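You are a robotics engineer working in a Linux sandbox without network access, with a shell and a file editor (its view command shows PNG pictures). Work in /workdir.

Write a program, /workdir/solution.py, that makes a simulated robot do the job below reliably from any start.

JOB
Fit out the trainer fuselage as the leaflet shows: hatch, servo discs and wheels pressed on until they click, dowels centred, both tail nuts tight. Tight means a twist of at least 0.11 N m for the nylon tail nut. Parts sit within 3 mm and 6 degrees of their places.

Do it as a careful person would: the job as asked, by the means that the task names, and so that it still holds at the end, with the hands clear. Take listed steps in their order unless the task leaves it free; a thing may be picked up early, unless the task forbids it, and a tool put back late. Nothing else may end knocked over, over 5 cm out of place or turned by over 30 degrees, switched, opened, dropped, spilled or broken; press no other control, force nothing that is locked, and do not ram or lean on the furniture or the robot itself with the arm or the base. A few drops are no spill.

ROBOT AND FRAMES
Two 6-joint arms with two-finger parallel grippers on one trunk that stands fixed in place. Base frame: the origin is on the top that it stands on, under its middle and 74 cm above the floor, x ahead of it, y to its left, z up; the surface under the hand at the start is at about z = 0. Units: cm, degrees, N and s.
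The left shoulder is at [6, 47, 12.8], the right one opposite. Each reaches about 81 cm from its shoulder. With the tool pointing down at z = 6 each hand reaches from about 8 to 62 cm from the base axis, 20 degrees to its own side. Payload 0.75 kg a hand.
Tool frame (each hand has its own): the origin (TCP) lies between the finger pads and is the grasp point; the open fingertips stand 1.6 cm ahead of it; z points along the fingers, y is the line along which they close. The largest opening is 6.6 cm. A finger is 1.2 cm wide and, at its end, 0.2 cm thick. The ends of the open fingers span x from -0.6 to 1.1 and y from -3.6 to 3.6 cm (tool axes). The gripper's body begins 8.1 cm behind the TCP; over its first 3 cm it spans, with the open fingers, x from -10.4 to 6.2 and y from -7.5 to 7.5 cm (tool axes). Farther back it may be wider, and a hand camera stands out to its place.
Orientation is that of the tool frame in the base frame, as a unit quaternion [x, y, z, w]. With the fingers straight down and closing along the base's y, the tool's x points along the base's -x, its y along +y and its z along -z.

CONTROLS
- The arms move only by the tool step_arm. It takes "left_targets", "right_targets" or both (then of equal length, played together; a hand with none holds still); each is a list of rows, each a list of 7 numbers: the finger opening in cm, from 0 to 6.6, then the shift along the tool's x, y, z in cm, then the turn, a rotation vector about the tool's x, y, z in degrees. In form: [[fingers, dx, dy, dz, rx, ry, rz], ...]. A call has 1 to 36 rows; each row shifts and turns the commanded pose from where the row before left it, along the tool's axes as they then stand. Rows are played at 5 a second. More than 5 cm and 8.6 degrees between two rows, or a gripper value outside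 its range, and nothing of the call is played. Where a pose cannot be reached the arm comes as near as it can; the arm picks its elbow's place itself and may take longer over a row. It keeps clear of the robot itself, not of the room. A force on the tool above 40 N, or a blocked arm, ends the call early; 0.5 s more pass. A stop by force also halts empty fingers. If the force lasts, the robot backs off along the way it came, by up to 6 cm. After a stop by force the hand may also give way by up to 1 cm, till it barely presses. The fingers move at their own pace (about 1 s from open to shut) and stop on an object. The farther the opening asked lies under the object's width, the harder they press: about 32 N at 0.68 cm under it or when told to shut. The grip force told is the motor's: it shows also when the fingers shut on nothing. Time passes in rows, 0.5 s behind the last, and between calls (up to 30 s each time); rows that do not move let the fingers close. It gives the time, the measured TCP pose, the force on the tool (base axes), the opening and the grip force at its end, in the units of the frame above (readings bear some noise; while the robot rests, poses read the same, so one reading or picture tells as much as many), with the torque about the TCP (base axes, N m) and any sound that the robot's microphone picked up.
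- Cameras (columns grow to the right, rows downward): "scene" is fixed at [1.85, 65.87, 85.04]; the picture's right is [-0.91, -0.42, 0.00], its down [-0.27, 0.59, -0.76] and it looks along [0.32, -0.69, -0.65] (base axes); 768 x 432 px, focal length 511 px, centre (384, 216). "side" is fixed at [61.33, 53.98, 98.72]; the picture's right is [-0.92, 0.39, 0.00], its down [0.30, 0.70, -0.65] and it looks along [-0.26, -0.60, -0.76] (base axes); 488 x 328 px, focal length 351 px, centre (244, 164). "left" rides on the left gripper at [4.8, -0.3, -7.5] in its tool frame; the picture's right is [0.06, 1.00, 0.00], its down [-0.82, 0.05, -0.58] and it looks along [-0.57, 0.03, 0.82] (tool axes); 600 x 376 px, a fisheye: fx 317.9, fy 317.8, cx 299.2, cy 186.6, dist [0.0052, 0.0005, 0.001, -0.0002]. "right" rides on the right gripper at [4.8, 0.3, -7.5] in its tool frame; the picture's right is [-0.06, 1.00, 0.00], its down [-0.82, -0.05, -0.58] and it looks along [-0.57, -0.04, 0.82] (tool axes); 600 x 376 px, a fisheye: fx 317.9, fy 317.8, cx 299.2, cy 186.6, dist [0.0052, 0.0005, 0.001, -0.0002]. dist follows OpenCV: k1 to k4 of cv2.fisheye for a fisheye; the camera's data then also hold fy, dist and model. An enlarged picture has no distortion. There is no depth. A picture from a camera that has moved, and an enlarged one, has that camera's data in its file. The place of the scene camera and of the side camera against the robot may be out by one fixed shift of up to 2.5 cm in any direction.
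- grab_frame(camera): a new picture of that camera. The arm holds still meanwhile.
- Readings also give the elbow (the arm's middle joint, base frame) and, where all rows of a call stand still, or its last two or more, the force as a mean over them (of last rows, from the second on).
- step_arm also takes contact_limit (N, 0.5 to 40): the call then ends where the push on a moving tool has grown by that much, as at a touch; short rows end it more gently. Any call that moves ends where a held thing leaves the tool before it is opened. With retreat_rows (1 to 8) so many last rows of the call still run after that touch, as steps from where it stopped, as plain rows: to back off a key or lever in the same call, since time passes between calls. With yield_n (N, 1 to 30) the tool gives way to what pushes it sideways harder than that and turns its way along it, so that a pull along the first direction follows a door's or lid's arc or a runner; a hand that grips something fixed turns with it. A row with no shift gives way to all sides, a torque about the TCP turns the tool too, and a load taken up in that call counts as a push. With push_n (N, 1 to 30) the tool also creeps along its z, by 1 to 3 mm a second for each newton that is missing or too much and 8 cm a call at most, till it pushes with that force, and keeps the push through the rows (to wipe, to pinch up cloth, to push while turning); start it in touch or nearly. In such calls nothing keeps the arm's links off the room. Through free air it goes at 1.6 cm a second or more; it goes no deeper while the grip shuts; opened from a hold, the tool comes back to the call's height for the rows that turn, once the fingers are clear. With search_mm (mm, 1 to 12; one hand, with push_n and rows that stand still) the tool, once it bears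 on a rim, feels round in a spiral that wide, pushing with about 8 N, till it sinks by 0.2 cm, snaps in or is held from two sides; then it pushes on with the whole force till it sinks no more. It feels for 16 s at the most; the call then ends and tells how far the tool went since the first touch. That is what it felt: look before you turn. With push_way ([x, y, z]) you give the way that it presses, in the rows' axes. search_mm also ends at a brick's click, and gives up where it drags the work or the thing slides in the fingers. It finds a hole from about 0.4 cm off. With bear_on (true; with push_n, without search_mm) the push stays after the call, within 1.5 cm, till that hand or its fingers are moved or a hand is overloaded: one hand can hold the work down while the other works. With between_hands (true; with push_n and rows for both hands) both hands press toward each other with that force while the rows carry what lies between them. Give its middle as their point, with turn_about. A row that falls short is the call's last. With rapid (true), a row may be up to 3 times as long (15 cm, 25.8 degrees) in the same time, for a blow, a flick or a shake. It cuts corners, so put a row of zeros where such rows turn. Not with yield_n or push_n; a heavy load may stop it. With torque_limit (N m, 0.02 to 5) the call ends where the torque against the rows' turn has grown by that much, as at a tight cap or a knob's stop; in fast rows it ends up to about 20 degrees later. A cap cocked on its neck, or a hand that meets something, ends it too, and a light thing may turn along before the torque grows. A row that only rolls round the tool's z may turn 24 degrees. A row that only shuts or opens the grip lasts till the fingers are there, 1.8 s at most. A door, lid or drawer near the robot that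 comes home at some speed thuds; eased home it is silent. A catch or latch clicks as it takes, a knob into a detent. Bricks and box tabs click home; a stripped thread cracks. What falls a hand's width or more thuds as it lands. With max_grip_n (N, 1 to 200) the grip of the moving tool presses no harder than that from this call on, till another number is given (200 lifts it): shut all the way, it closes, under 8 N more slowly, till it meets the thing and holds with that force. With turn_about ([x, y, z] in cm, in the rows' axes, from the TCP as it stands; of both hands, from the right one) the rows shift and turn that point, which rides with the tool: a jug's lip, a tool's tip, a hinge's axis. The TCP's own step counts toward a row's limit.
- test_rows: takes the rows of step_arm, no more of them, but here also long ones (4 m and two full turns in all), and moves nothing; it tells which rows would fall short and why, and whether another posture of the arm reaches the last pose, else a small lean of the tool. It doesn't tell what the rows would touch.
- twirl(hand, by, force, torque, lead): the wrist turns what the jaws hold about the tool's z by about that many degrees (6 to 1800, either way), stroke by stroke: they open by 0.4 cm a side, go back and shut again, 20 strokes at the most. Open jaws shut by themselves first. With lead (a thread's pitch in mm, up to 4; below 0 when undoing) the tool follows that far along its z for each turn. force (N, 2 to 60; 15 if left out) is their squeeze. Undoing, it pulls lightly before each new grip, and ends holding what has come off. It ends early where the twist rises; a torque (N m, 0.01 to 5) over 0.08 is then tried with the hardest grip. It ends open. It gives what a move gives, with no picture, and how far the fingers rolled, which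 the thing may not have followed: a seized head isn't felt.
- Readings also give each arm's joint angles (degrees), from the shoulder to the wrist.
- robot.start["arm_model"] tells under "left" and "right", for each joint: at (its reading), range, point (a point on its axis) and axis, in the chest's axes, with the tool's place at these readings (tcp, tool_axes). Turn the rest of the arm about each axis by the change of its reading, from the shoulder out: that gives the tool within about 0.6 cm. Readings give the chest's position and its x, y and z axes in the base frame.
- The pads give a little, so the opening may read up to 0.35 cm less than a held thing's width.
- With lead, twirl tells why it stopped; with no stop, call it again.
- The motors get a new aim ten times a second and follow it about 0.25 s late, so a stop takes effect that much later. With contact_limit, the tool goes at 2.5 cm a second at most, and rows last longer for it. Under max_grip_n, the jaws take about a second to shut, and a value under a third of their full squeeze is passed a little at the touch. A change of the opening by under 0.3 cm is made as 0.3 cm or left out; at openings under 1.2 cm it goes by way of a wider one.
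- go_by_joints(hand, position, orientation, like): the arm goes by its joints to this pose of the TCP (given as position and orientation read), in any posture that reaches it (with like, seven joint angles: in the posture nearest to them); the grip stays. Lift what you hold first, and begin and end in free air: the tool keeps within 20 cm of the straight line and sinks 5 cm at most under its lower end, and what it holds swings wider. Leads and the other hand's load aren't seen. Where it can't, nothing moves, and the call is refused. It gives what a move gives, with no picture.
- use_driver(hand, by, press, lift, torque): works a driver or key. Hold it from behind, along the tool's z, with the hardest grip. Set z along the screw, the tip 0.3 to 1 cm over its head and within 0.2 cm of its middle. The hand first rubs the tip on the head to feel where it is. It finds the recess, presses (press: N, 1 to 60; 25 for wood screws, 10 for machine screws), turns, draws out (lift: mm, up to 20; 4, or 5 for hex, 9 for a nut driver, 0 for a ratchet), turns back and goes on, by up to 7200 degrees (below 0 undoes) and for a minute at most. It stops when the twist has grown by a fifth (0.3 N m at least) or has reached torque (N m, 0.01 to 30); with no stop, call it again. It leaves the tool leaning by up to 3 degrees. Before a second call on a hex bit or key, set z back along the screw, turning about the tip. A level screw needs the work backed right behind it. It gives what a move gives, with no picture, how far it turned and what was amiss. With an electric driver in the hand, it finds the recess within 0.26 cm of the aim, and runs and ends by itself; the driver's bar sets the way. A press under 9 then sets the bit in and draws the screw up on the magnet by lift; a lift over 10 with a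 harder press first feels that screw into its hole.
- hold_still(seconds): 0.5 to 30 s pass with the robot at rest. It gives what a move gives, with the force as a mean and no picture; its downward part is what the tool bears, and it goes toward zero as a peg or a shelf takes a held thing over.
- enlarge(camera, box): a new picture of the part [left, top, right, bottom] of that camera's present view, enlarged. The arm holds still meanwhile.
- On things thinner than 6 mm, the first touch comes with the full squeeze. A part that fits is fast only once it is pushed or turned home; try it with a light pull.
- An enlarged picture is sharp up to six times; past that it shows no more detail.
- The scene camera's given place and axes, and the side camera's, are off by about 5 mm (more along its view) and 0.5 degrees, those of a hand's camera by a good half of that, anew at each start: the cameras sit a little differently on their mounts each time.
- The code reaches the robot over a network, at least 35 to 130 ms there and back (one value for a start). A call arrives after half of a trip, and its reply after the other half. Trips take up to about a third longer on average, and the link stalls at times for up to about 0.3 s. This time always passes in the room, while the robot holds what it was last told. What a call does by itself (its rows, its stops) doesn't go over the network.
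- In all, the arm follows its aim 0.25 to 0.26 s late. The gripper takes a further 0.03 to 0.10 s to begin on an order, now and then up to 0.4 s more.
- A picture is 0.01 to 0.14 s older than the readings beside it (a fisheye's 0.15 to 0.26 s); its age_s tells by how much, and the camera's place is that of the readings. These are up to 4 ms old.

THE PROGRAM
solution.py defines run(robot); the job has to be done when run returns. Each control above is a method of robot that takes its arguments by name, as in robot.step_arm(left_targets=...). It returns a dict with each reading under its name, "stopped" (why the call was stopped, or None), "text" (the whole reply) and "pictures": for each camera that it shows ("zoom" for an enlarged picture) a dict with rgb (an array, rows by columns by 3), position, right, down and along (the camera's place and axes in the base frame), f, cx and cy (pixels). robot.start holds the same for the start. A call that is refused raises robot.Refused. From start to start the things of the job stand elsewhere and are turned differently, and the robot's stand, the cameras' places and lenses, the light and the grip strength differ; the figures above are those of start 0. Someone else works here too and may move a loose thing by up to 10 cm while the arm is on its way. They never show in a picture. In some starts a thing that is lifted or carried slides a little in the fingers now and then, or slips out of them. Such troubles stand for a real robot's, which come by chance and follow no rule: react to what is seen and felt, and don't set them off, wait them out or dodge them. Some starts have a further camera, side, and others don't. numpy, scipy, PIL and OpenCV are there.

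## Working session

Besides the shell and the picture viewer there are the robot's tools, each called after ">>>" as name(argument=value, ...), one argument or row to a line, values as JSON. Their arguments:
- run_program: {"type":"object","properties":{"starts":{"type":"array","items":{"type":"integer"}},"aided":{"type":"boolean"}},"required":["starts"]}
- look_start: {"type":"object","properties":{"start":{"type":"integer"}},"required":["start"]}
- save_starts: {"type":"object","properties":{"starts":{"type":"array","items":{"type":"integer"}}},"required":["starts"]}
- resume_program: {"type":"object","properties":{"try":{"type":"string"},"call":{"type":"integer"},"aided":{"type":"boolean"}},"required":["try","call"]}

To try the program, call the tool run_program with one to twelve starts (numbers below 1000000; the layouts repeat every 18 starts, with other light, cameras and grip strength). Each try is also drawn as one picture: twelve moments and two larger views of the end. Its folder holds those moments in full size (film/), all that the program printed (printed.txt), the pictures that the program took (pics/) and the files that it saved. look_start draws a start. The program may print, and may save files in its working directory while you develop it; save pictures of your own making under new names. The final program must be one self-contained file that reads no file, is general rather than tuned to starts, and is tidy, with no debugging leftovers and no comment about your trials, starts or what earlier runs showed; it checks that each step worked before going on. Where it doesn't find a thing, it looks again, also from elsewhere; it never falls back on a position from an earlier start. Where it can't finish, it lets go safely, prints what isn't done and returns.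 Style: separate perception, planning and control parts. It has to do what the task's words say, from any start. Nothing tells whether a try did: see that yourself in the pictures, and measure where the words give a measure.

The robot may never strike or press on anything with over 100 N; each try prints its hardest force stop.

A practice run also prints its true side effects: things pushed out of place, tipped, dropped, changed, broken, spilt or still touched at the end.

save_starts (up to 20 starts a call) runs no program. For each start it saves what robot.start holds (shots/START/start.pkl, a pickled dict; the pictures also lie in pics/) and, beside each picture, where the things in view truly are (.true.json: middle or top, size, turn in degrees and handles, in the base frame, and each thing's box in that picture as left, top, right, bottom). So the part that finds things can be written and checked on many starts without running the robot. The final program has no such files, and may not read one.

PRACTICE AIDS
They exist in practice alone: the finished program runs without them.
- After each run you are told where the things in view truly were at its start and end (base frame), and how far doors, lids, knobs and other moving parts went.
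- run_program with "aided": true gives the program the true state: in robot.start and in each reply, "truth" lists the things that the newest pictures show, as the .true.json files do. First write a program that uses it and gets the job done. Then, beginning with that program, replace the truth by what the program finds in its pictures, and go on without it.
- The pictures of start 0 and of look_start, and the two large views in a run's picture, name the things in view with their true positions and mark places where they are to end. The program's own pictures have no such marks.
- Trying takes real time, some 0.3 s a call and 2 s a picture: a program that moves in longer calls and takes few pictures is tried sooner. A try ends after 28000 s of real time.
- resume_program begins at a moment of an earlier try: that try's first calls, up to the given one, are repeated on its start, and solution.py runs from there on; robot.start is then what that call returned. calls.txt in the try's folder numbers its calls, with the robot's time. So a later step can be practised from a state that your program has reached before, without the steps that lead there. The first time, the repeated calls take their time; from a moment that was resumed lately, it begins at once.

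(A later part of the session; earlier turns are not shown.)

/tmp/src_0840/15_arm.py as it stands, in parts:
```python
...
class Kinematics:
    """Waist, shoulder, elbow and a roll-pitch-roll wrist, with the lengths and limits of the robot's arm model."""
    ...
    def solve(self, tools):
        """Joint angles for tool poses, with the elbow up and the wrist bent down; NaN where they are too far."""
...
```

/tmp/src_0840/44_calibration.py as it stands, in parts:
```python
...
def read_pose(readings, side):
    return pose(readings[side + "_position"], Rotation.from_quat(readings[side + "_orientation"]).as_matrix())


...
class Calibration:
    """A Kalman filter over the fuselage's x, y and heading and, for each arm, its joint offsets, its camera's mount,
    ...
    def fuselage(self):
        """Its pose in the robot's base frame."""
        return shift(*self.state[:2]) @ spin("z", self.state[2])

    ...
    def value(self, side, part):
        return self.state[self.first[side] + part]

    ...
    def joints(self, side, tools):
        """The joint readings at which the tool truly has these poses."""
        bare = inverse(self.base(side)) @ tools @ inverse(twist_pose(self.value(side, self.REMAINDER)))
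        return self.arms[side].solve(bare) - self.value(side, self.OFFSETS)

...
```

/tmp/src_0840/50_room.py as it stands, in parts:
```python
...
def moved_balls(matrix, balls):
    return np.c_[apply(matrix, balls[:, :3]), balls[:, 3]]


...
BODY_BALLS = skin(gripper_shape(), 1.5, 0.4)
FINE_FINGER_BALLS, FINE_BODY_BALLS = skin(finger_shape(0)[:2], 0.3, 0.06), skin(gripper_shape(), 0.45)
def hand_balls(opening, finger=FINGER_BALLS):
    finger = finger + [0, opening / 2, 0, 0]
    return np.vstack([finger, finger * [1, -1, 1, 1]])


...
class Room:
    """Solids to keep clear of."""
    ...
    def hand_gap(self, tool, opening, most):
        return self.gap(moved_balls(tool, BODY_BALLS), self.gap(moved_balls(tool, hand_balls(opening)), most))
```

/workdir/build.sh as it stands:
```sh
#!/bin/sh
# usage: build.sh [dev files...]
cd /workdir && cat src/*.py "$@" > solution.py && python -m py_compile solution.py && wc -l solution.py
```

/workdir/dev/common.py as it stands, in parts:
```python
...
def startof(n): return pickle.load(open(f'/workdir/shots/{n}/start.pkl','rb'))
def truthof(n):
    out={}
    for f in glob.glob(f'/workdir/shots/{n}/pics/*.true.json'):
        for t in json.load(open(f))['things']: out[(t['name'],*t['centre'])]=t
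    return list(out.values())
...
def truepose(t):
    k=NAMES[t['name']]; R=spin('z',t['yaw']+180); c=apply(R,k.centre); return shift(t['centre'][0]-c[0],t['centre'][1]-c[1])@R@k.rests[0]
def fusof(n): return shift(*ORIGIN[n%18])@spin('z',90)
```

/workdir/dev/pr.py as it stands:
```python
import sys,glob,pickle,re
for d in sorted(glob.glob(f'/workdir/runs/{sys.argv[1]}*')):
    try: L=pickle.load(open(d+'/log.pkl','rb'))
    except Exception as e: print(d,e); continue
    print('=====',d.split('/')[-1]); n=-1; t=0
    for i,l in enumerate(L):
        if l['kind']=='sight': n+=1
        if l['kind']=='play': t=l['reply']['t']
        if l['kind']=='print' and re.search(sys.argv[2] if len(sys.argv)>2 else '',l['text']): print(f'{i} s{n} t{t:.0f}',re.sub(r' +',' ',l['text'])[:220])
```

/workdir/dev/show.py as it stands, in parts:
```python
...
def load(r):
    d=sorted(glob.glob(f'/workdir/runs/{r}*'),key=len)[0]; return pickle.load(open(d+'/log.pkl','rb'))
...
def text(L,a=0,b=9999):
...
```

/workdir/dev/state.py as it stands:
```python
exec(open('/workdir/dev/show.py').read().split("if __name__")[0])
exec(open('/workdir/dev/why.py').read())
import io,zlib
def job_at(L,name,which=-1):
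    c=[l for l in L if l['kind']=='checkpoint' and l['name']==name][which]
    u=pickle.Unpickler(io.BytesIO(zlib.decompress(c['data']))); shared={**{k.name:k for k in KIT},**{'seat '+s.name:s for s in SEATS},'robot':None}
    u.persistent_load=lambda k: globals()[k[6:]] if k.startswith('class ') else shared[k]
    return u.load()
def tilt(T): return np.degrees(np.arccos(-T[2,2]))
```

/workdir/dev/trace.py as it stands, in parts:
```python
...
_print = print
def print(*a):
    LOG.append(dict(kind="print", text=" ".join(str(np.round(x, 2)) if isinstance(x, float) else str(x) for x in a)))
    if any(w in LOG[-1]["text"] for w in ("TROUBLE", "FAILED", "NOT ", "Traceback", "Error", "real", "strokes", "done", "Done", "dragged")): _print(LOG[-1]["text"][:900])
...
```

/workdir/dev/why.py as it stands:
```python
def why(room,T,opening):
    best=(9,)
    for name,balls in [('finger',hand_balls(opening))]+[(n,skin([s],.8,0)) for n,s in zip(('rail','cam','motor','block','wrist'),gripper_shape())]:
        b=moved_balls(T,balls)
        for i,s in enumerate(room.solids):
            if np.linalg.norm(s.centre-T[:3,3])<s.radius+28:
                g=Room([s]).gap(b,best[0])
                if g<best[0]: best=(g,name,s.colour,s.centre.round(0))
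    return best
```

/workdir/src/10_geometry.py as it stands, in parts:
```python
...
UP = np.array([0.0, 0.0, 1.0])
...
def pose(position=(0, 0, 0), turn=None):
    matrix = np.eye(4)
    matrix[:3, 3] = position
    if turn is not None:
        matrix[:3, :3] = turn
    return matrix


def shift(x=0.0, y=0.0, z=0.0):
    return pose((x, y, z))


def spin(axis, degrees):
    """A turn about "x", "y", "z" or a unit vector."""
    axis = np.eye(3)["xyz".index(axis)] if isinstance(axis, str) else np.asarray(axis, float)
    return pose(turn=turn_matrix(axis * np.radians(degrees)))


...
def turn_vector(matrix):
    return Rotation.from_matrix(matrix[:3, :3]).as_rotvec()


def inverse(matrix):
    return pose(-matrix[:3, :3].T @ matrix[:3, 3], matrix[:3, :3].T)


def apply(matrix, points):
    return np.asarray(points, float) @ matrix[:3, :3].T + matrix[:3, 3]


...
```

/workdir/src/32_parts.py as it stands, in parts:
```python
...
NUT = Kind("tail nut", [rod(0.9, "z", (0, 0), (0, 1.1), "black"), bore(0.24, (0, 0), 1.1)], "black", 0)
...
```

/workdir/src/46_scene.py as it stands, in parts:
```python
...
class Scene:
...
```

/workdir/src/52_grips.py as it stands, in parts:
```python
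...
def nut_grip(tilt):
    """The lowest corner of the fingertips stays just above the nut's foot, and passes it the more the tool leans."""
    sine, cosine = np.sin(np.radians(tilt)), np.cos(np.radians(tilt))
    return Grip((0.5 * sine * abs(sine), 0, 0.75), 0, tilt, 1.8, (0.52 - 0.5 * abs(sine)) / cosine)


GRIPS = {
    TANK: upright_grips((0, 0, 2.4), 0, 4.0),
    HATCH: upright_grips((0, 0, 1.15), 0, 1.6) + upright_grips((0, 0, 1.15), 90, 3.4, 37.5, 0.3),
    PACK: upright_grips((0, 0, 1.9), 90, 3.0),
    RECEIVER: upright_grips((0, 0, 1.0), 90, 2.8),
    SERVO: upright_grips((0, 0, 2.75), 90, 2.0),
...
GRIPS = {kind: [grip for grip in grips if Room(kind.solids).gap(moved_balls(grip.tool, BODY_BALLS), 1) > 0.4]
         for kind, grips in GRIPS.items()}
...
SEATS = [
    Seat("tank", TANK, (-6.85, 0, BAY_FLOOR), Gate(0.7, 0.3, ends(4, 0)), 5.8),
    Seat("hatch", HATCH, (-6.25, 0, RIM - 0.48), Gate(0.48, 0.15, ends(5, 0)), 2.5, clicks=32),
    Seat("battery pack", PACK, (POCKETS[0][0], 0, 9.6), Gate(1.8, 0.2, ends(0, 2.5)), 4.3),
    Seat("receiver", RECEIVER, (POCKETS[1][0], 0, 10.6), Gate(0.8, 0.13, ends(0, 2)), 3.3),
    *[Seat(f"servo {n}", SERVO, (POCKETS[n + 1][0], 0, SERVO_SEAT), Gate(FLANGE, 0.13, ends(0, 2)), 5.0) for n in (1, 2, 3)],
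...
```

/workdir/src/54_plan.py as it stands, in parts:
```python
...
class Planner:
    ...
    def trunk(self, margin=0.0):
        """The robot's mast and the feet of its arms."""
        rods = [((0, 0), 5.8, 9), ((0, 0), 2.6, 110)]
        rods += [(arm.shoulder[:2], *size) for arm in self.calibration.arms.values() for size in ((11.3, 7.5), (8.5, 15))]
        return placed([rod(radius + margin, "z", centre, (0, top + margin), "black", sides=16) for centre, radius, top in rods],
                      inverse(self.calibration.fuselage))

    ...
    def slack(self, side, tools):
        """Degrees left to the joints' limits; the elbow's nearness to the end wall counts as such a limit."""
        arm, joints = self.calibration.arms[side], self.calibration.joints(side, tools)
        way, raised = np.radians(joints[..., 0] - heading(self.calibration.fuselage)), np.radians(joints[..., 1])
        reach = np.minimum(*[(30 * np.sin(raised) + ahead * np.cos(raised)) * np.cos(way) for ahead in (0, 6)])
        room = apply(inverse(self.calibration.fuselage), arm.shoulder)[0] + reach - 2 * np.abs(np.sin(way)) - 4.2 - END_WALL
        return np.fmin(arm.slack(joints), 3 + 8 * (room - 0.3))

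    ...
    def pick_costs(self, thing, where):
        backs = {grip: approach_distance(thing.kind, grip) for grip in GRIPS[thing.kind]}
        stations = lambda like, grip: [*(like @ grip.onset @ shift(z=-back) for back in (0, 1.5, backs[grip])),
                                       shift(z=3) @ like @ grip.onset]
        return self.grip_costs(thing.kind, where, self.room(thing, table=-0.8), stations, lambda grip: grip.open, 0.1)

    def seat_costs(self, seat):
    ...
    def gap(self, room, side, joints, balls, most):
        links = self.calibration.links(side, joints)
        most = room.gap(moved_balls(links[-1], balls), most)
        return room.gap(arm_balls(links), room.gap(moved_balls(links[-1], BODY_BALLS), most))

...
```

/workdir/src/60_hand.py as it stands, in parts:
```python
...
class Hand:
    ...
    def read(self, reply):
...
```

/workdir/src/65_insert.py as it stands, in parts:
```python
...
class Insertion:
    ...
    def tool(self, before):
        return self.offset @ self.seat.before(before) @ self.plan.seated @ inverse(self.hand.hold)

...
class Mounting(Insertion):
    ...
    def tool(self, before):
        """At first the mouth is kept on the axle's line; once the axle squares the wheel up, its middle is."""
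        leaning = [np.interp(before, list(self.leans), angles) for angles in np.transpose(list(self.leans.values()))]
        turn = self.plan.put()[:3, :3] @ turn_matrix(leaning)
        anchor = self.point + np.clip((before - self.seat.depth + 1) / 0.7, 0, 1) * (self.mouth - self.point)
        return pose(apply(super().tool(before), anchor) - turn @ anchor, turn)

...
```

```bash
cd /workdir && python dev/pr.py 031_start19 'nut|TROUBLE' | head -30; python - <<'E'
exec(open('/workdir/dev/state.py').read())
L=load('031_start19')
i=[i for i,l in enumerate(L) if l['kind']=='print' and 'out of reach' in l['text']][0]
text(L,i-14,i+2)
for l in L[i-8:i]:
    if l['kind']=='play': print(l['reply']['text'][:700])
E
grep -n "out of reach\|efus" runs/031_start19/calls.txt | head -5; tail -3 runs/031_start19/calls.txt
```

```text
===== 031_start19
797 s89 t556 front dowel TROUBLE it sticks in the first hole at [-14.24 11.7 1.78] from [-14.24 11.7 1.78]
907 s99 t616 front dowel TROUBLE it sticks in the first hole at [-11.16 12.17 1.62] from [-11.16 12.17 1.62]
1321 s143 t910 left tail nut TROUBLE it is not where it was at [-49.62 18.59 0.52] from [-49.62 18.59 0.52]
1326 s144 t914 left tail nut NOT SEATED
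1328 s144 t926 left tail nut TROUBLE out of reach at [-59.05 17.98 0.54] from [-59.05 17.98 0.54]
1334 s145 t934 left tail nut NOT SEATED
1336 s145 t942 left tail nut TROUBLE out of reach at [-59.05 17.96 0.54] from [-59.05 17.96 0.54]
1342 s146 t950 left tail nut NOT SEATED
1344 s146 t961 left tail nut TROUBLE out of reach at [-59.06 17.99 0.55] from [-59.06 17.99 0.55]
1350 s147 t968 left tail nut NOT SEATED
1352 s147 t976 left tail nut TROUBLE out of reach at [-59.06 17.94 0.54] from [-59.06 17.94 0.54]
1358 s148 t982 left tail nut NOT SEATED
1373 s149 t998 tail nut grip miss [0.05 0.02 0.01] width -0.12 tilt 9.73 right 26.3
1417 s154 t1030 tail nut grip miss [-0.08 -0. 0.01] width -0.19 tilt 5.9 right 26.2
1439 s157 t1038 left tail nut try 0 miss [-0.02 -0.02 -0.17]
1446 s158 t1044 left tail nut short 0.41 
1452 s159 t1047 left tail nut seen 0.91 short, aside 0.34 0.1 angle 0.52
1542 s161 t1262 left tail nut strokes done, seen 0.88 [ 0.09 -0.05 0.11]
1556 s162 t1272 right tail nut TROUBLE out of reach at [-58.94 17.91 0.51] from [-58.94 17.91 0.51]
1560 s163 t1282 right tail nut NOT SEATED
1562 s163 t1290 right tail nut TROUBLE out of reach at [-59.06 17.96 0.54] from [-59.06 17.96 0.54]
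1567 s164 t1297 right tail nut NOT SEATED
1569 s164 t1306 right tail nut TROUBLE out of reach at [-59.06 18. 0.54] from [-59.06 18. 0.54]
1574 s165 t1313 right tail nut NOT SEATED
1576 s165 t1321 right tail nut TROUBLE out of reach at [-59.07 17.99 0.54] from [-59.07 17.99 0.54]
1581 s166 t1327 right tail nut NOT SEATED
1594 s167 t1337 right tail nut TROUBLE out of reach at [-58.98 17.92 0.53] from [-58.98 17.92 0.53]
1598 s168 t1346 right tail nut NOT SEATED
1600 s168 t1354 right tail nut TROUBLE out of reach at [-59.07 17.98 0.54] from [-59.07 17.98 0.54]
1314   fit s142 fuselage q0.69 n137 s2.0 d [-0.09  0.02 -0.01] [-0.25 -0.16  0.04]
1315   fit s142 fin q0.87 n423 s0.4 d [-0.08  0.02  0.  ] [ 0.16 -0.09  0.19]
1316 >> fin seen 0.87 short, aside 0.15 0.03 angle 0.29
1317 == left tail nut call 662
1318 t910.0 r go/travel/follow n29  tip [-48.3   17.92   3.5 ] lag [ 0.2   0.06  0.1   0.14 -0.28 -0.36] -++--+ F [0.3 0.6 1.6] o3.38  
1320   fit s143 tail nut q0.00 n85 s0.8 d [0.11 0.31 0.  ] [ 0.01 -0.   -0.  ]
1321 >> left tail nut TROUBLE it is not where it was at [-49.62  18.59   0.52] from [-49.62  18.59   0.52]
1322 t914.5 r go/travel/follow n16  tip [-47.98  14.45  28.97] lag [ 0.87  0.47  1.13 -0.34 -0.32  0.19] ---+++ F [ 0.6  1.4 -2.6] o6.6  
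1324   fit s144 fuselage q0.86 n244 s1.1 d [-0.01  0.   -0.05] [-0.01 -0.12  0.04]
1325   fit s144 tail nut q0.76 n58 s0.7 d [-0.08  0.02 -0.03] [-0.04  0.11  0.01]
1326 >> left tail nut NOT SEATED
1327 t926.4 r go/travel/follow n35  tip [-60.57  17.75   4.01] lag [ 0.43 -0.5  -0.65 -0.63  0.06  0.5 ] -++++- F [1.  0.4 2.4] o3.38  
1328 >> left tail nut TROUBLE out of reach at [-59.05  17.98   0.54] from [-59.05  17.98   0.54]
1329 t928.0 send cmd [-44.33 -13.27 144.38] aim [-44.05 -13.34 144.4 ] err [ 0.03  0.03  0.23  0.01 -0.04 -0.03] -++++- bias [-0.05 -0.11  0.2 ] tip [-60.46  17.86   3.93]
t: 914.5
left_position: [27.5, 47.15, 29.96]
left_orientation: [0.001, 0.999, -0.001, 0.041]
left_force: [0.4, -0.2, -0.6]
left_moment: [-0.02, -0.03, -0.04]
left_gripper_width: 1.29
left_finger_force: 0.0
left_joint angles: [-0.5, -28.5, 0.0, 103.3, 0.2, 100.6, -0.7]
left_elbow: [-3.1, 46.89, 42.0]
right_position: [24.78, -40.4, 30.56]
right_orientation: [-0.143, 0.99, 0.003, -0.003]
right_force: [0.6, 1.4, -2.6]
right_moment: [0.01, -0.06, 0.05]
right_gripper_width: 6.6
right_finger_force: 0.1
right_joint angles: [18.9, -27.9, 0.0, 101.6, 0.5, 106.7, 2.5]
right_elbow: [-2.31, -49.79, 42.1]
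right joints allow a turn about the tool's z of: [170.0, -170.0]
chest position: [0.0, 0.01, 12.81]
c
t: 926.4
left_position: [27.49, 47.15, 29.98]
left_orientation: [0.001, 0.999, -0.001, 0.041]
left_force: [0.3, -1.0, 0.2]
left_moment: [0.0, 0.01, 0.0]
left_gripper_width: 1.29
left_finger_force: 0.1
left_joint angles: [-0.6, -28.5, 0.0, 103.3, 0.2, 100.6, -0.6]
left_elbow: [-3.1, 46.89, 42.0]
right_position: [21.53, -53.42, 5.61]
right_orientation: [-0.676, 0.703, 0.156, 0.153]
right_force: [1.0, 0.4, 2.4]
right_moment: [-0.04, 0.01, -0.01]
right_gripper_width: 3.38
right_finger_force: 0.0
right_joint angles: [-44.0, -13.3, 0.0, 144.4, 19.4, 68.1, -142.2]
right_elbow: [5.2, -46.2, 43.41]
right hand out of reach, approached as far as the arm can: row 34 (row 34: the arm would meet the robot
841 1460.7 s step_arm
842 1460.7 s enlarge
843 1464.0 s step_arm
```

```bash
cd /workdir && python - <<'E'
exec(open('/workdir/dev/state.py').read())
for r in sorted(glob.glob('runs/0[23]*/log.pkl')):
    try: L=pickle.load(open(r,'rb'))
    except Exception: continue
    for i,l in enumerate(L):
        if l['kind']=='play' and 'out of reach' in l['reply']['text']:
            t=l['reply']['text']; k=t.find('hand out of reach'); print(r[5:16],i,l['by'][-30:],l['aim'],l['reply'][l['side']+'_position'],t[k+45:k+330].split('\n')[0])
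E
python dev/pr.py 031_start22 'wheel|TROUBLE|lean' | head -40
```

```text
024_start5/ 422 /tighten/move/go/travel/follow [ -3.24  42.02  41.88  20.97 128.9   37.98] [50.23, -44.62, 18.61] rm can: row 15 (row 15: joint 5 at its end (1 is at the shoulder); short by 0.5 cm and 3.0 degrees)
025_start1/ 189 out/take/move/go/travel/follow [-42.39 -17.74 142.54 -10.02  66.82 -30.73] [15.96, -57.71, 9.32] rm can: row 10 (row 10: the arm would meet the robot's body; short by 2.3 cm and 5.0 degrees)
026_start17 244 eriment/do_step/tighten/follow [ 34.17  -1.7  117.05 -49.59  73.46 -68.75] [39.66, -42.53, 15.8] rm can: row 9 (row 9: joint 6 at its end (1 is at the shoulder); short by 0.4 cm and 4.0 degrees)
027_start2/ 138 t/carry_out/take/stroke/follow [-38.28  -8.05 140.8   -7.48  73.26 105.36] [16.79, 35.73, 5.8] rm can: row 3 (row 3: the arm would meet the robot's body; short by 0.7 cm and 0.0 degrees)
027_start2/ 164 t/carry_out/take/stroke/follow [-35.84 -10.12 142.01  -7.32  71.89 -71.71] [17.24, 36.19, 5.96] rm can: row 3 (row 3: the arm would meet the robot's body; short by 0.6 cm and 0.0 degrees)
027_start2/ 215 t/carry_out/take/stroke/follow [ -66.96  -13.77  144.77   13.63   69.52 -108.54] [15.59, 34.75, 6.37] rm can: row 2 (row 2: the arm would meet the robot's body; short by 0.3 cm and 0.0 degrees)
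027_start2/ 228 t/carry_out/take/stroke/follow [-68.96 -13.34 144.13  13.21  70.15  69.88] [15.18, 34.53, 6.08] rm can: row 3 (row 3: the arm would meet the robot's body; short by 0.7 cm and 0.0 degrees)
031_start19 1327 out/take/move/go/travel/follow [ -44.48  -12.84  145.05   20.12   68.06 -142.7 ] [21.53, -53.42, 5.61] rm can: row 34 (row 34: the arm would meet the robot's body; short by 0.5 cm and 1.0 degrees)
031_start19 1335 out/take/move/go/travel/follow [-41.81 -15.69 146.42  17.75  64.51  41.59] [21.46, -53.51, 6.0] rm can: row 18 (row 18: the arm would meet the robot's body; short by 0.5 cm and 2.0 degrees)
031_start19 1343 out/take/move/go/travel/follow [ -44.63  -12.7   145.1    20.29   68.04 -142.63] [21.46, -53.49, 5.58] rm can: row 30 (row 30: the arm would meet the robot's body; short by 0.6 cm and 2.0 degrees)
031_start19 1351 out/take/move/go/travel/follow [-41.92 -15.65 146.49  17.86  64.37  41.63] [21.65, -53.52, 5.97] rm can: row 18 (row 18: the arm would meet the robot's body; short by 0.5 cm and 2.0 degrees)
031_start19 1561 out/take/move/go/travel/follow [-42.16 -15.82 146.6   17.96  64.12  41.54] [21.58, -53.62, 5.98] rm can: row 18 (row 18: the arm would meet the robot's body; short by 0.5 cm and 2.0 degrees)
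031_start19 1568 out/take/move/go/travel/follow [ -45.05  -12.89  145.32   20.52   67.71 -142.57] [21.62, -53.65, 5.26] rm can: row 25 (row 25: the arm would meet the robot's body; short by 0.4 cm and 2.0 degrees)
031_start19 1575 out/take/move/go/travel/follow [-42.33 -15.88 146.72  18.02  64.05  41.51] [21.6, -53.64, 5.81] rm can: row 18 (row 18: the arm would meet the robot's body; short by 0.5 cm and 1.0 degrees)
031_start19 1599 out/take/move/go/travel/follow [-42.2  -15.48 146.32  17.88  64.53  41.34] [21.55, -53.62, 5.79] rm can: row 18 (row 18: the arm would meet the robot's body; short by 0.4 cm and 1.0 degrees)
031_start19 1606 out/take/move/go/travel/follow [ -45.08  -12.66  145.11   20.52   68.05 -143.02] [21.62, -53.42, 5.44] rm can: row 29 (row 29: the arm would meet the robot's body; short by 0.4 cm and 1.0 degrees)
031_start19 1613 out/take/move/go/travel/follow [-42.52 -15.65 146.53  18.03  64.4   41.52] [21.53, -53.75, 5.87] rm can: row 18 (row 18: the arm would meet the robot's body; short by 0.5 cm and 2.0 degrees)
031_start19 1620 out/take/move/go/travel/follow [ -45.23  -12.68  145.2    20.57   67.67 -142.92] [21.56, -53.42, 5.45] rm can: row 28 (row 28: the arm would meet the robot's body; short by 0.5 cm and 1.0 degrees)
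031_start19 1627 out/take/move/go/travel/follow [ -45.15  -12.66  145.17   20.56   67.98 -142.91] [21.56, -53.62, 5.47] rm can: row 30 (row 30: the arm would meet the robot's body; short by 0.5 cm and 2.0 degrees)
031_start19 1634 out/take/move/go/travel/follow [ -44.92  -12.52  145.07   20.42   68.04 -142.81] [21.5, -53.66, 5.47] rm can: row 24 (row 24: the arm would meet the robot's body; short by 0.4 cm and 2.0 degrees)
031_start19 1641 out/take/move/go/travel/follow [ -44.36  -12.61  145.17   20.55   67.96 -142.56] [21.46, -53.66, 5.65] rm can: row 21 (row 21: the arm would meet the robot's body; short by 0.4 cm and 1.0 degrees)
===== 031_start22
871 s99 t633 tailplane TROUBLE it is not where it was at [-54.45 10.15 0.53] from [-54.45 10.15 0.53]
1377 s139 t1360 wheel grip miss [0.17 0.06 0.08] width -0.09 tilt 31.63 right 32.9
1382 s140 t1361 lean 0 [ 1.48 -0.04 1.34] -0.19 0.06
1383 s140 t1361 lean 0.5 [ 0.8 -2.38 2.82] -0.2 0.06
1384 s140 t1361 lean 1 [1.49 0.77 1.94] -0.19 0.06
1385 s140 t1361 lean 1.6 [1.91 4.05 3.36] 0.19 0.06
1386 s140 t1361 lean 2.5 [ 5.83 -0.59 7.46] 0.22 0.1
1387 s140 t1361 lean 3.8 [ 5.44 -8.45 8.4 ] -0.04 0.1
1388 s140 t1361 lean 5.2 [ 10.42 -14.17 -6.16] 0.43 0.1
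1421 s144 t1383 right wheel try 0 miss [-0.12 0. -0.25]
1431 s145 t1402 right wheel TROUBLE stopped in row 5 (right hand): the force on the tool passed its limit at 40 N (the readings are from after the stop); the commanded pose is now the measured one at [15.93 25.59 3.05] from [15.93 25.59
1432 s145 t1402 lean 0 [-3.36 13.42 -1.54] 0.18 0.06
1433 s145 t1402 lean 0.5 [-2.97 12.43 -0.61] 0.12 0.06
1434 s145 t1402 lean 1 [0.73 7.82 2.4 ] 0.22 0.06
1435 s145 t1402 lean 1.6 [1.86 4.06 3.31] 0.18 0.06
1436 s145 t1402 lean 2.5 [ 2.68 -1.59 4.13] 0.02 0.1
1437 s145 t1402 lean 3.8 [ 8.26 -6.48 -7.67] 0.3 0.1
1438 s145 t1402 lean 5.2 [ 10.17 -13.73 -7.95] 0.43 0.1
1465 s148 t1442 right wheel NOT SEATED
1482 s149 t1464 wheel grip miss [ 0.1 -0.05 0.07] width -0.23 tilt 31.47 right 33.3
1487 s150 t1466 lean 0 [-3.13 13.73 -0.42] 0.17 0.06
1488 s150 t1466 lean 0.5 [-3.37 12.54 -1.09] 0.16 0.06
1489 s150 t1466 lean 1 [0.6 8.22 2.24] 0.21 0.06
1490 s150 t1466 lean 1.6 [2.41 4.9 3.94] 0.23 0.06
1491 s150 t1466 lean 2.5 [ 6.19 -0.4 6.11] 0.19 0.1
1492 s150 t1466 lean 3.8 [ 8.62 -7.41 11.31] 0.23 0.1
1493 s150 t1466 lean 5.2 [ 9.9 -13.54 -6.11] 0.43 0.1
1526 s154 t1486 right wheel try 0 miss [-0.16 -0.07 -0.11]
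1547 s155 t1520 right wheel short 0.29 
1558 s156 t1532 right wheel seen 0.93 short, aside 0.11 0.06 angle 2.2
1576 s157 t1557 wheel grip miss [ 0.07 -0.06 -0.07] width -0.07 tilt 0.58 left 32.7
1581 s158 t1558 lean 0 [-0.42 4.44 -0.61] 0.55 0.06
1582 s158 t1558 lean 0.5 [-0.92 1.45 -0.51] 0.55 0.06
1583 s158 t1558 lean 1 [-0.58 0.24 -0.45] 0.55 0.06
1584 s158 t1558 lean 1.6 [-0.6 0.24 -0.46] 0.55 0.06
1585 s158 t1558 lean 2.5 [-0.55 0.23 -0.42] 0.55 0.1
1586 s158 t1558 lean 3.8 [-0.58 0.16 -0.41] 0.55 0.1
1587 s158 t1558 lean 5.2 [-0.63 0.22 -0.4 ] 0.55 0.1
1604 s160 t1570 left wheel try 0 miss [ 0.04 -0.13 0.05]
```

```bash
cd /workdir && python - <<'E'
exec(open('/workdir/dev/state.py').read())
L=load('031_start19')
job=job_at(L,'right tail nut',0); pl=job.planner
nut=[t for t in job.scene.loose if t.kind is NUT][0]; print(nut.centre, job.calibration.state[:3])
for s in job.scene.stands: print(s.points.min(0),s.points.max(0))
pl.setbacks=[]
pc=pl.pick_costs(nut,nut.pose)['right']; sc=pl.seat_costs(SEATS[15])['right']
for g,a,P,b in zip(GRIPS[NUT],pc[0],pc[1],sc[0]):
    T=job.calibration.fuselage@P@g.tool
    print(round(np.degrees(np.arcsin(g.tool[0,2]))),round(a,1),round(b,1),round(g.cost,1),T[:3,2],job.calibration.joints('right',P@g.tool))
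E
python dev/show.py 031_start19 p 143 144
```

```text
[-59.08  17.99   0.55] [39.33  7.48 89.83]
[-75.4   20.78   0.  ] [-68.33  22.48   1.84]
[-74.05   7.25   0.04] [-66.98   8.95   1.88]
[-75.37   7.55   0.  ] [-67.01  22.18   0.38]
[ 2.44 23.95 -0.  ] [ 7.44 28.26  0.92]
[ 0.26 22.73 -0.  ] [ 9.62 29.49  0.32]
[-13.06  15.19  -0.03] [-10.86  16.7    1.77]
[-11.51   8.26  -0.02] [-9.31  9.77  1.78]
[-13.69   8.12  -0.03] [-8.68 16.84  0.28]
[10.2  27.24 -0.02] [15.2  31.55  0.92]
[ 8.02 26.01 -0.02] [17.38 32.78  0.32]
[-16.23  14.46  -0.04] [-14.04  15.96   1.77]
[-14.72   7.52  -0.04] [-12.53   9.02   1.76]
[-16.86   7.39  -0.04] [-11.9   16.1    0.27]
-60 inf 2.6 1.8 [-0.   -0.87 -0.5 ] [ 41.56  14.95 151.55 -43.2   69.99  -7.99]
-55 inf 1.8 1.5 [-0.   -0.82 -0.57] [ 39.5    9.91 152.95 -42.86  67.36 -11.57]
-50 inf 1.7 1.2 [-0.   -0.77 -0.64] [ 36.98   4.92 154.21 -42.26  64.71 -15.7 ]
-45 inf 1.7 1.0 [-0.   -0.71 -0.71] [ 33.96   0.04 155.31 -41.3   62.03 -20.46]
-40 inf 1.3 0.8 [-0.   -0.64 -0.77] [ 30.39  -4.64 156.24 -39.86  59.29 -25.97]
-35 inf 1.1 0.6 [-0.   -0.57 -0.82] [ 26.21  -9.01 156.98 -37.8   56.49 -32.36]
-30 inf 1.2 0.4 [-0.   -0.5  -0.87] [ 21.4  -12.96 157.52 -34.95  53.68 -39.76]
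-25 inf 0.6 0.3 [-0.   -0.42 -0.91] [ 15.96 -16.33 157.84 -31.15  50.96 -48.29]
-20 14.9 0.5 0.2 [ 0.    0.34 -0.94] [-38.93 -10.91 150.83  20.04  55.04  40.29]
-15 inf 0.3 0.1 [-0.   -0.26 -0.97] [  3.46 -20.86 157.81 -20.3   46.49 -68.9 ]
-10 inf 2.4 0.0 [-0.   -0.17 -0.98] [ -3.27 -21.81 157.46 -13.45  45.23 -80.6 ]
-5 inf 3.9 0.0 [-0.   -0.09 -1.  ] [-10.03 -21.84 156.89  -6.18  44.89 -92.59]
0 inf inf 0.0 [ 0.  0. -1.] [ -16.58  -20.99  156.11    0.92   45.51 -104.21]
5 inf 5.2 0.0 [ 0.    0.09 -1.  ] [ -22.72  -19.53  155.06    7.29   47.26 -114.82]
10 inf 2.9 0.0 [ 0.    0.17 -0.98] [ -28.32  -17.4   153.85   12.64   49.65 -124.09]
15 inf 1.4 0.1 [ 0.    0.26 -0.97] [ -33.31  -14.7   152.49   16.94   52.45 -131.96]
20 inf 1.0 0.2 [ 0.    0.34 -0.94] [ -37.69  -11.57  151.02   20.29   55.48 -138.56]
25 13.6 1.2 0.3 [ 0.    0.42 -0.91] [ -41.49   -8.12  149.46   22.87   58.64 -144.07]
30 inf 1.3 0.4 [ 0.    0.5  -0.87] [ -44.75   -4.43  147.82   24.84   61.83 -148.68]
35 inf 2.2 0.6 [ 0.    0.57 -0.82] [ -47.55   -0.57  146.13   26.34   65.02 -152.54]
40 inf 1.9 0.8 [ 0.    0.64 -0.77] [ -49.93    3.41  144.39   27.48   68.2  -155.81]
45 inf 2.2 1.0 [ 0.    0.71 -0.71] [ -51.95    7.47  142.62   28.37   71.34 -158.6 ]
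50 inf 2.0 1.2 [ 0.    0.77 -0.64] [ -53.65   11.57  140.83   29.05   74.46 -161.  ]
55 inf 2.0 1.5 [ 0.    0.82 -0.57] [ -55.07   15.69  139.03   29.59   77.55 -163.09]
60 inf 2.3 1.8 [ 0.    0.87 -0.5 ] [ -56.24   19.82  137.23   30.02   80.62 -164.93]
```

View /workdir/v/a.png

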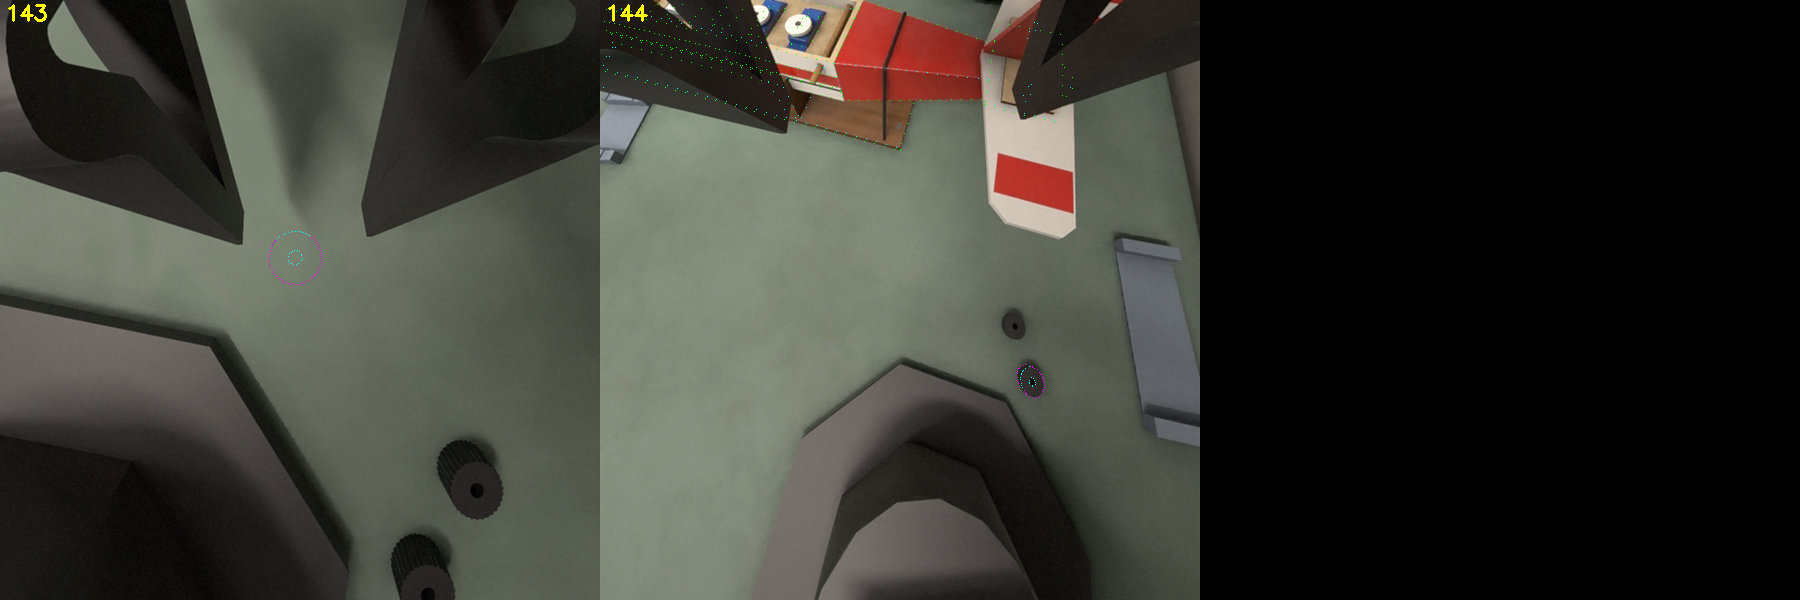

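```bash
cd /workdir && python - <<'E'
exec(open('/workdir/dev/state.py').read())
L=load('031_start19')
job=job_at(L,'right tail nut',0); pl=job.planner; cal=job.calibration
nut=[t for t in job.scene.loose if t.kind is NUT][0]
print(cal.arms['right'].limits.T, cal.value('right',cal.OFFSETS), cal.arms['right'].shoulder, cal.arms['right'].bend, cal.fuselage@[*nut.centre,1])
room=pl.room(nut,table=-0.8)
for tilt in (-30,-15,15,30):
    g=nut_grip(tilt)
    for yaw in range(0,360,30):
        T=nut.pose@spin('z',yaw)@g.tool; B=cal.fuselage@T
        gaps=[room.hand_gap(T@shift(z=-b),g.open,1) for b in (0,1.5,3)]
        print(tilt,yaw,B[:3,2],cal.joints('right',T),round(float(pl.slack('right',T))),np.array(gaps),round(Room(pl.trunk()).hand_gap(T,g.open,9),1))
E
```

```text
[[-175. -104.    2. -175. -105. -175.]
 [ 175.   70.  178.  175.  126.  175.]] [-0.08 -0.46  0.24 -0.56 -0.63 -2.61] [  6.   -47.    12.81] 11.2294975248141 [ 21.16 -51.54   0.55   1.  ]
-30 0 [-0.   -0.5  -0.87] [ 21.4  -12.96 157.52 -34.95  53.68 -39.76] 7 [-1.16 -1.17 -1.19] -1.2
-30 30 [ 0.25 -0.43 -0.87] [ 24.87 -25.83 167.26 -44.05  45.8  -58.4 ] -2 [-3.48 -3.97 -4.44] -3.5
-30 60 [ 0.43 -0.25 -0.87] [   6.53  -44.66  174.85  -35.96   30.67 -111.97] -10 [-7.45 -7.45 -7.42] -7.4
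-30 90 [ 0.5  -0.   -0.87] [-46.51 -42.12 174.2   42.18  33.99 103.8 ] -9 [-6.63 -6.64 -6.62] -6.6
-30 120 [ 0.43  0.25 -0.87] [-59.86 -23.56 166.05  44.43  47.31  59.45] -1 [-3.46 -3.94 -4.27] -3.5
-30 150 [ 0.25  0.43 -0.87] [-55.2  -11.45 156.3   34.88  54.87  42.33] 9 [-0.9  -0.85 -0.8 ] -0.9
-30 180 [ 0.    0.5  -0.87] [-45.74  -3.61 147.58  24.56  61.29  30.4 ] 17 [ 0.06 -0.69 -1.44] 0.7
-30 210 [-0.25  0.43 -0.87] [-34.54   1.29 141.17  14.59  66.21  19.03] 24 [ 0.96  0.31 -0.34] 2.6
-30 240 [-0.43  0.25 -0.87] [-22.64   3.62 137.86   4.85  68.8    7.3 ] 27 [ 0.63  0.06 -0.49] 3.4
-30 270 [-0.5   0.   -0.87] [-10.57   3.42 138.09  -4.82  68.57  -4.62] 27 [-0.6  -0.68 -1.52] 3.6
-30 300 [-0.43 -0.25 -0.87] [  1.27   0.69 141.83 -14.58  65.55 -16.28] 23 [-0.6  -0.91 -1.6 ] 2.2
-30 330 [-0.25 -0.43 -0.87] [ 12.32  -4.63 148.59 -24.6   60.32 -27.6 ] 16 [ 0.1   0.07 -0.49] 0.6
-15 0 [-0.   -0.26 -0.97] [  3.46 -20.86 157.81 -20.3   46.49 -68.9 ] 7 [-1.2  -1.14 -1.16] -1.2
-15 30 [ 0.13 -0.22 -0.97] [   0.91  -28.17  162.65  -19.91   40.54 -101.29] 2 [-1.7  -1.96 -2.31] -1.7
-15 60 [ 0.22 -0.13 -0.97] [ -10.25  -34.01  165.71   -8.2    35.08 -150.95] -1 [-6.33 -5.5  -4.05] -6.3
-15 90 [ 0.26 -0.   -0.97] [-26.33 -33.55 165.52  12.27  35.66 147.51] -1 [-5.96 -5.5  -4.05] -6.0
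-15 120 [ 0.22  0.13 -0.97] [-36.46 -27.25 162.18  22.07  41.52 100.36] 3 [-1.84 -2.13 -2.42] -1.8
-15 150 [ 0.13  0.22 -0.97] [-38.2  -19.99 157.26  21.48  47.35  69.48] 8 [-0.93 -0.91 -0.88] -0.9
-15 180 [ 0.    0.26 -0.97] [-34.69 -14.15 152.34  16.71  52.06  46.76] 13 [-0.    0.27  0.77] -0.0
-15 210 [-0.13  0.22 -0.97] [-28.44 -10.25 148.53  10.47  55.42  27.52] 16 [ 0.56 -0.51 -0.34] 1.2
-15 240 [-0.22  0.13 -0.97] [-20.92  -8.37 146.52   3.74  57.13   9.6 ] 18 [ 0.56 -0.45 -0.67] 3.1
-15 270 [-0.26  0.   -0.97] [-13.05  -8.5  146.64  -3.11  56.98  -8.  ] 18 [-0.66 -0.55 -0.53] 2.9
-15 300 [-0.22 -0.13 -0.97] [ -5.63 -10.66 148.86  -9.8   54.99 -26.01] 16 [-0.66 -0.55 -0.53] 1.0
-15 330 [-0.13 -0.22 -0.97] [  0.4  -14.81 152.83 -15.9   51.4  -45.52] 12 [-0.01 -0.45 -0.26] 0.0
15 0 [ 0.    0.26 -0.97] [ -33.31  -14.7   152.49   16.94   52.45 -131.96] 13 [-0.08  0.28  0.59] -0.1
15 30 [-0.13  0.22 -0.97] [ -27.47  -11.07  149.01   10.59   55.89 -151.56] 16 [ 0.5  -0.66 -0.3 ] 0.5
15 60 [-0.22  0.13 -0.97] [ -20.39   -9.35  147.22    3.69   57.6  -169.84] 5 [-1.08 -0.66 -0.6 ] -1.1
15 90 [-0.26  0.   -0.97] [-12.98  -9.57 147.42  -3.34  57.41 172.18] 3 [-1.04 -0.05 -0.22] -1.0
15 120 [-0.22 -0.13 -0.97] [ -6.07 -11.72 149.58 -10.19  55.35 153.74] 15 [-0.22 -0.21 -0.22] 0.7
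15 150 [-0.13 -0.22 -0.97] [ -0.63 -15.75 153.33 -16.36  51.6  133.68] 12 [-0.08 -0.3  -0.41] -0.1
15 180 [-0.   -0.26 -0.97] [  1.81 -21.5  157.96 -20.62  46.43 109.61] 7 [-1.21 -1.17 -1.2 ] -1.2
15 210 [ 0.13 -0.22 -0.97] [ -1.16 -28.19 162.34 -19.74  40.1   76.51] 3 [-1.43 -1.36 -1.71] -1.4
15 240 [ 0.22 -0.13 -0.97] [-11.69 -33.14 165.    -7.46  34.52  27.06] 0 [-1.33 -1.7  -2.06] -1.3
15 270 [ 0.26 -0.   -0.97] [-25.91 -32.45 164.68  12.65  35.3  -32.43] 0 [-1.33 -1.66 -1.98] -1.3
15 300 [ 0.22  0.13 -0.97] [-34.9  -26.76 161.56  22.25  41.39 -78.24] 3 [-1.43 -1.63 -1.92] -1.4
15 330 [ 0.13  0.22 -0.97] [ -36.53  -20.12  157.02   21.72   47.54 -108.97] 8 [-0.88 -0.87 -0.92] -0.9
30 0 [ 0.    0.5  -0.87] [ -44.75   -4.43  147.82   24.84   61.83 -148.68] 17 [ 0.48  0.55 -0.2 ] 0.5
30 30 [-0.25  0.43 -0.87] [ -33.87    0.39  141.66   14.75   66.74 -160.37] 15 [ 0.99  0.46 -0.37] 2.2
30 60 [-0.43  0.25 -0.87] [ -22.25    2.65  138.52    4.87   69.3  -172.35] 3 [ 0.63  0.35 -0.56] 2.5
30 90 [-0.5   0.   -0.87] [-10.45   2.39 138.83  -4.97  69.03 175.52] -1 [-0.67 -0.69 -0.7 ] 2.6
30 120 [-0.43 -0.25 -0.87] [  1.08  -0.38 142.53 -14.89  65.99 163.61] 11 [-0.67 -0.69 -0.7 ] 1.9
30 150 [-0.25 -0.43 -0.87] [ 11.75  -5.74 149.16 -25.05  60.72 151.93] 16 [-0.07  0.07 -0.56] 0.5
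30 180 [-0.   -0.5  -0.87] [ 20.25 -14.11 157.84 -35.44  53.97 139.15] 7 [-1.19 -1.11 -1.15] -1.2
30 210 [ 0.25 -0.43 -0.87] [ 22.71 -26.91 167.19 -44.29  45.57 119.33] -2 [-3.01 -3.58 -4.07] -3.0
30 240 [ 0.43 -0.25 -0.87] [  3.38 -44.37 174.2  -34.28  29.29  63.74] -9 [-3.09 -3.8  -4.46] -3.1
30 270 [ 0.5  -0.   -0.87] [-44.85 -41.36 173.38  42.22  33.36 -74.78] -8 [-2.88 -3.51 -4.13] -2.9
30 300 [ 0.43  0.25 -0.87] [ -57.94  -23.99  165.6    44.65   47.37 -118.59] -1 [-3.01 -3.58 -4.01] -3.0
30 330 [ 0.25  0.43 -0.87] [ -53.81  -12.16  156.23   35.19   55.31 -136.29] 9 [-0.92 -0.88 -0.84] -0.9
```

```bash
cd /workdir && python - <<'E'
exec(open('/workdir/dev/state.py').read())
cal=Calibration(startof(1)); cal.state[:3]=0; pl=Planner(cal,Scene()); trunk=Room(pl.trunk())
for r in sorted(glob.glob('runs/0[23]*/log.pkl')):
    try: L=pickle.load(open(r,'rb'))
    except Exception: continue
    k=0
    for i,l in enumerate(L):
        if l['kind']=='play' and "robot's body" in l['reply']['text']:
            k+=1
            if k>4: break
            T=read_pose(l['reply'],l['side']); o=l['reply'][l['side']+'_gripper_width']
            sh=cal.arms[l['side']].shoulder
            B=moved_balls(T,FINE_BODY_BALLS); F=moved_balls(T,hand_balls(o))
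            def near(B):
                r=np.linalg.norm(B[:,:2]-sh[:2],axis=1); return [(z,round(r[(B[:,2]>z)&(B[:,2]<z+3)].min(initial=99),1)) for z in range(0,24,3)]
            print(r[5:16],T[:3,3],T[:3,2],'x',T[:3,0],'o',o,'body',round(trunk.gap(moved_balls(T,BODY_BALLS),9),2),'fing',round(trunk.gap(F,9),2),[ (z,float(v)) for z,v in near(np.vstack([B,F])) if v<16])
for n in range(18): print(n,ORIGIN[n],[np.round((inverse(fusof(n))@truepose(t))[:2,3]).tolist() for t in truthof(n) if 'nut' in t['name']], apply(inverse(fusof(n)),(6,-47,0))[:2])
E
```

```text
025_start1/ [ 15.96 -57.71   9.32] [-0.27  0.07 -0.96] x [-0.93  0.26  0.28] o 6.59 body 3.04 fing 0.91 [(6, 11.9), (9, 11.8), (12, 11.3), (15, 11.3), (18, 10.7), (21, 11.3)]
027_start2/ [16.79 35.73  5.8 ] [-0.42  0.17 -0.89] x [ 0.72  0.66 -0.21] o 6.6 body 3.13 fing 0.47 [(3, 11.9), (6, 11.8), (9, 11.8), (12, 12.2), (15, 12.1), (18, 12.8)]
027_start2/ [17.24 36.19  5.96] [-0.39  0.14 -0.91] x [-0.72 -0.66  0.22] o 6.6 body 2.76 fing 0.35 [(3, 11.9), (6, 11.6), (9, 11.5), (12, 11.6), (15, 11.6), (18, 12.3)]
027_start2/ [15.59 34.75  6.37] [ 0.07  0.39 -0.92] x [-0.82 -0.5  -0.28] o 6.6 body 1.91 fing 0.24 [(3, 11.9), (6, 11.3), (9, 11.0), (12, 11.2), (15, 10.7), (18, 11.3), (21, 15.9)]
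027_start2/ [15.18 34.53  6.08] [ 0.08  0.4  -0.91] x [0.82 0.5  0.29] o 6.6 body 1.85 fing 0.24 [(3, 11.9), (6, 11.2), (9, 11.0), (12, 11.2), (15, 10.6), (18, 11.2), (21, 15.8)]
031_start19 [ 21.53 -53.42   5.61] [ 0.    0.43 -0.9 ] x [-0.04 -0.9  -0.43] o 3.38 body 2.33 fing 1.83 [(3, 14.2), (6, 13.2), (9, 12.8), (12, 11.3), (15, 11.3), (18, 13.5), (21, 13.6)]
031_start19 [ 21.46 -53.51   6.  ] [ 0.04  0.33 -0.94] x [0.04 0.94 0.33] o 3.38 body 1.49 fing 1.58 [(3, 14.1), (6, 12.9), (9, 12.2), (12, 10.4), (15, 10.3), (18, 13.1), (21, 13.2)]
031_start19 [ 21.46 -53.49   5.58] [ 0.01  0.42 -0.91] x [-0.03 -0.91 -0.42] o 3.38 body 2.28 fing 1.75 [(3, 14.2), (6, 13.1), (9, 12.7), (12, 11.2), (15, 11.2), (18, 13.3), (21, 13.4)]
031_start19 [ 21.65 -53.52   5.97] [ 0.05  0.32 -0.94] x [0.04 0.94 0.33] o 3.38 body 1.6 fing 1.73 [(3, 14.3), (6, 13.1), (9, 12.3), (12, 10.4), (15, 10.4), (18, 13.2), (21, 13.3)]
0 (44, 2.5) [[-57.0, 10.0], [-50.0, 25.0]] [-49.5  38. ]
1 (39, 7.5) [[-50.0, 19.0], [-61.0, 21.0]] [-54.5  33. ]
2 (39, 17.5) [[-39.0, 23.0], [-44.0, 27.0]] [-64.5  33. ]
3 (39, 17.5) [[-41.0, 30.0], [-55.0, 24.0]] [-64.5  33. ]
4 (44, 2.5) [[-54.0, 10.0], [-57.0, 18.0]] [-49.5  38. ]
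5 (44, 12.5) [[-47.0, 25.0], [-50.0, 21.0]] [-59.5  38. ]
6 (39, 17.5) [[-50.0, 17.0], [-60.0, 13.0]] [-64.5  33. ]
7 (39, 12.5) [[-45.0, 23.0], [-56.0, 17.0]] [-59.5  33. ]
8 (39, 17.5) [[-59.0, 9.0], [-44.0, 32.0]] [-64.5  33. ]
9 (44, 12.5) [[-49.0, 27.0], [-60.0, 11.0]] [-59.5  38. ]
10 (44, 12.5) [[-50.0, 19.0], [-58.0, 24.0]] [-59.5  38. ]
11 (44, 12.5) [[-43.0, 9.0], [-54.0, 25.0]] [-59.5  38. ]
12 (44, 12.5) [[-51.0, 20.0], [-61.0, 22.0]] [-59.5  38. ]
13 (39, 17.5) [[-54.0, 15.0], [-45.0, 24.0]] [-64.5  33. ]
14 (44, 17.5) [[-59.0, 11.0], [-50.0, 26.0]] [-64.5  38. ]
15 (44, 12.5) [[-49.0, 15.0], [-54.0, 19.0]] [-59.5  38. ]
16 (39, 17.5) [[-55.0, 10.0], [-55.0, 16.0]] [-64.5  33. ]
17 (44, 12.5) [[-59.0, 14.0], [-50.0, 19.0]] [-59.5  38. ]
```

```bash
cd /workdir && cat > dev/x4.py <<'E'
def experiment(robot):
    arm = Kinematics(robot.start, "right"); here = read_pose(robot.start, "right"); rng = np.random.default_rng(0); out = []
    for n in range(4000):
        if len(out) >= 500: break
        way = rng.uniform(-40, 80); radial = spin("z", way)[:3, 0]
        tilt = rng.uniform(-55, 55); yaw = rng.uniform(0, 360); z = rng.choice([1.5, 3, 5, 8]); opening = float(rng.choice([3.4, 6.6]))
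        poses = [pose(arm.shoulder * [1, 1, 0] + r * radial + z * UP) @ spin("z", yaw) @ spin("y", 180 - tilt) for r in np.arange(27, 10, -0.5)]
        J = arm.solve(np.array(poses))
        if arm.slack(J[:22]).min() < 3 or np.abs(J[0, 5] - arm.solve(here)[5]) > 170: continue
        steps = [inverse(a) @ b for a, b in zip([here] + poses, poses)]
        rows = [[opening, *map(float, s[:3, 3]), *map(float, np.degrees(turn_vector(s)))] for s in steps]
        try: r = robot.test_rows(right_targets=rows)
        except robot.Refused as e: _print("refused", e); continue
        out.append(dict(poses=poses, opening=opening, text=r["text"], J=J))
        if len(out) < 4: _print(r["text"][:700])
    pickle.dump(out, open("keep.pkl", "wb"))
E
./build.sh dev/trace.py dev/x4.py
```

```text
2470 solution.py
```

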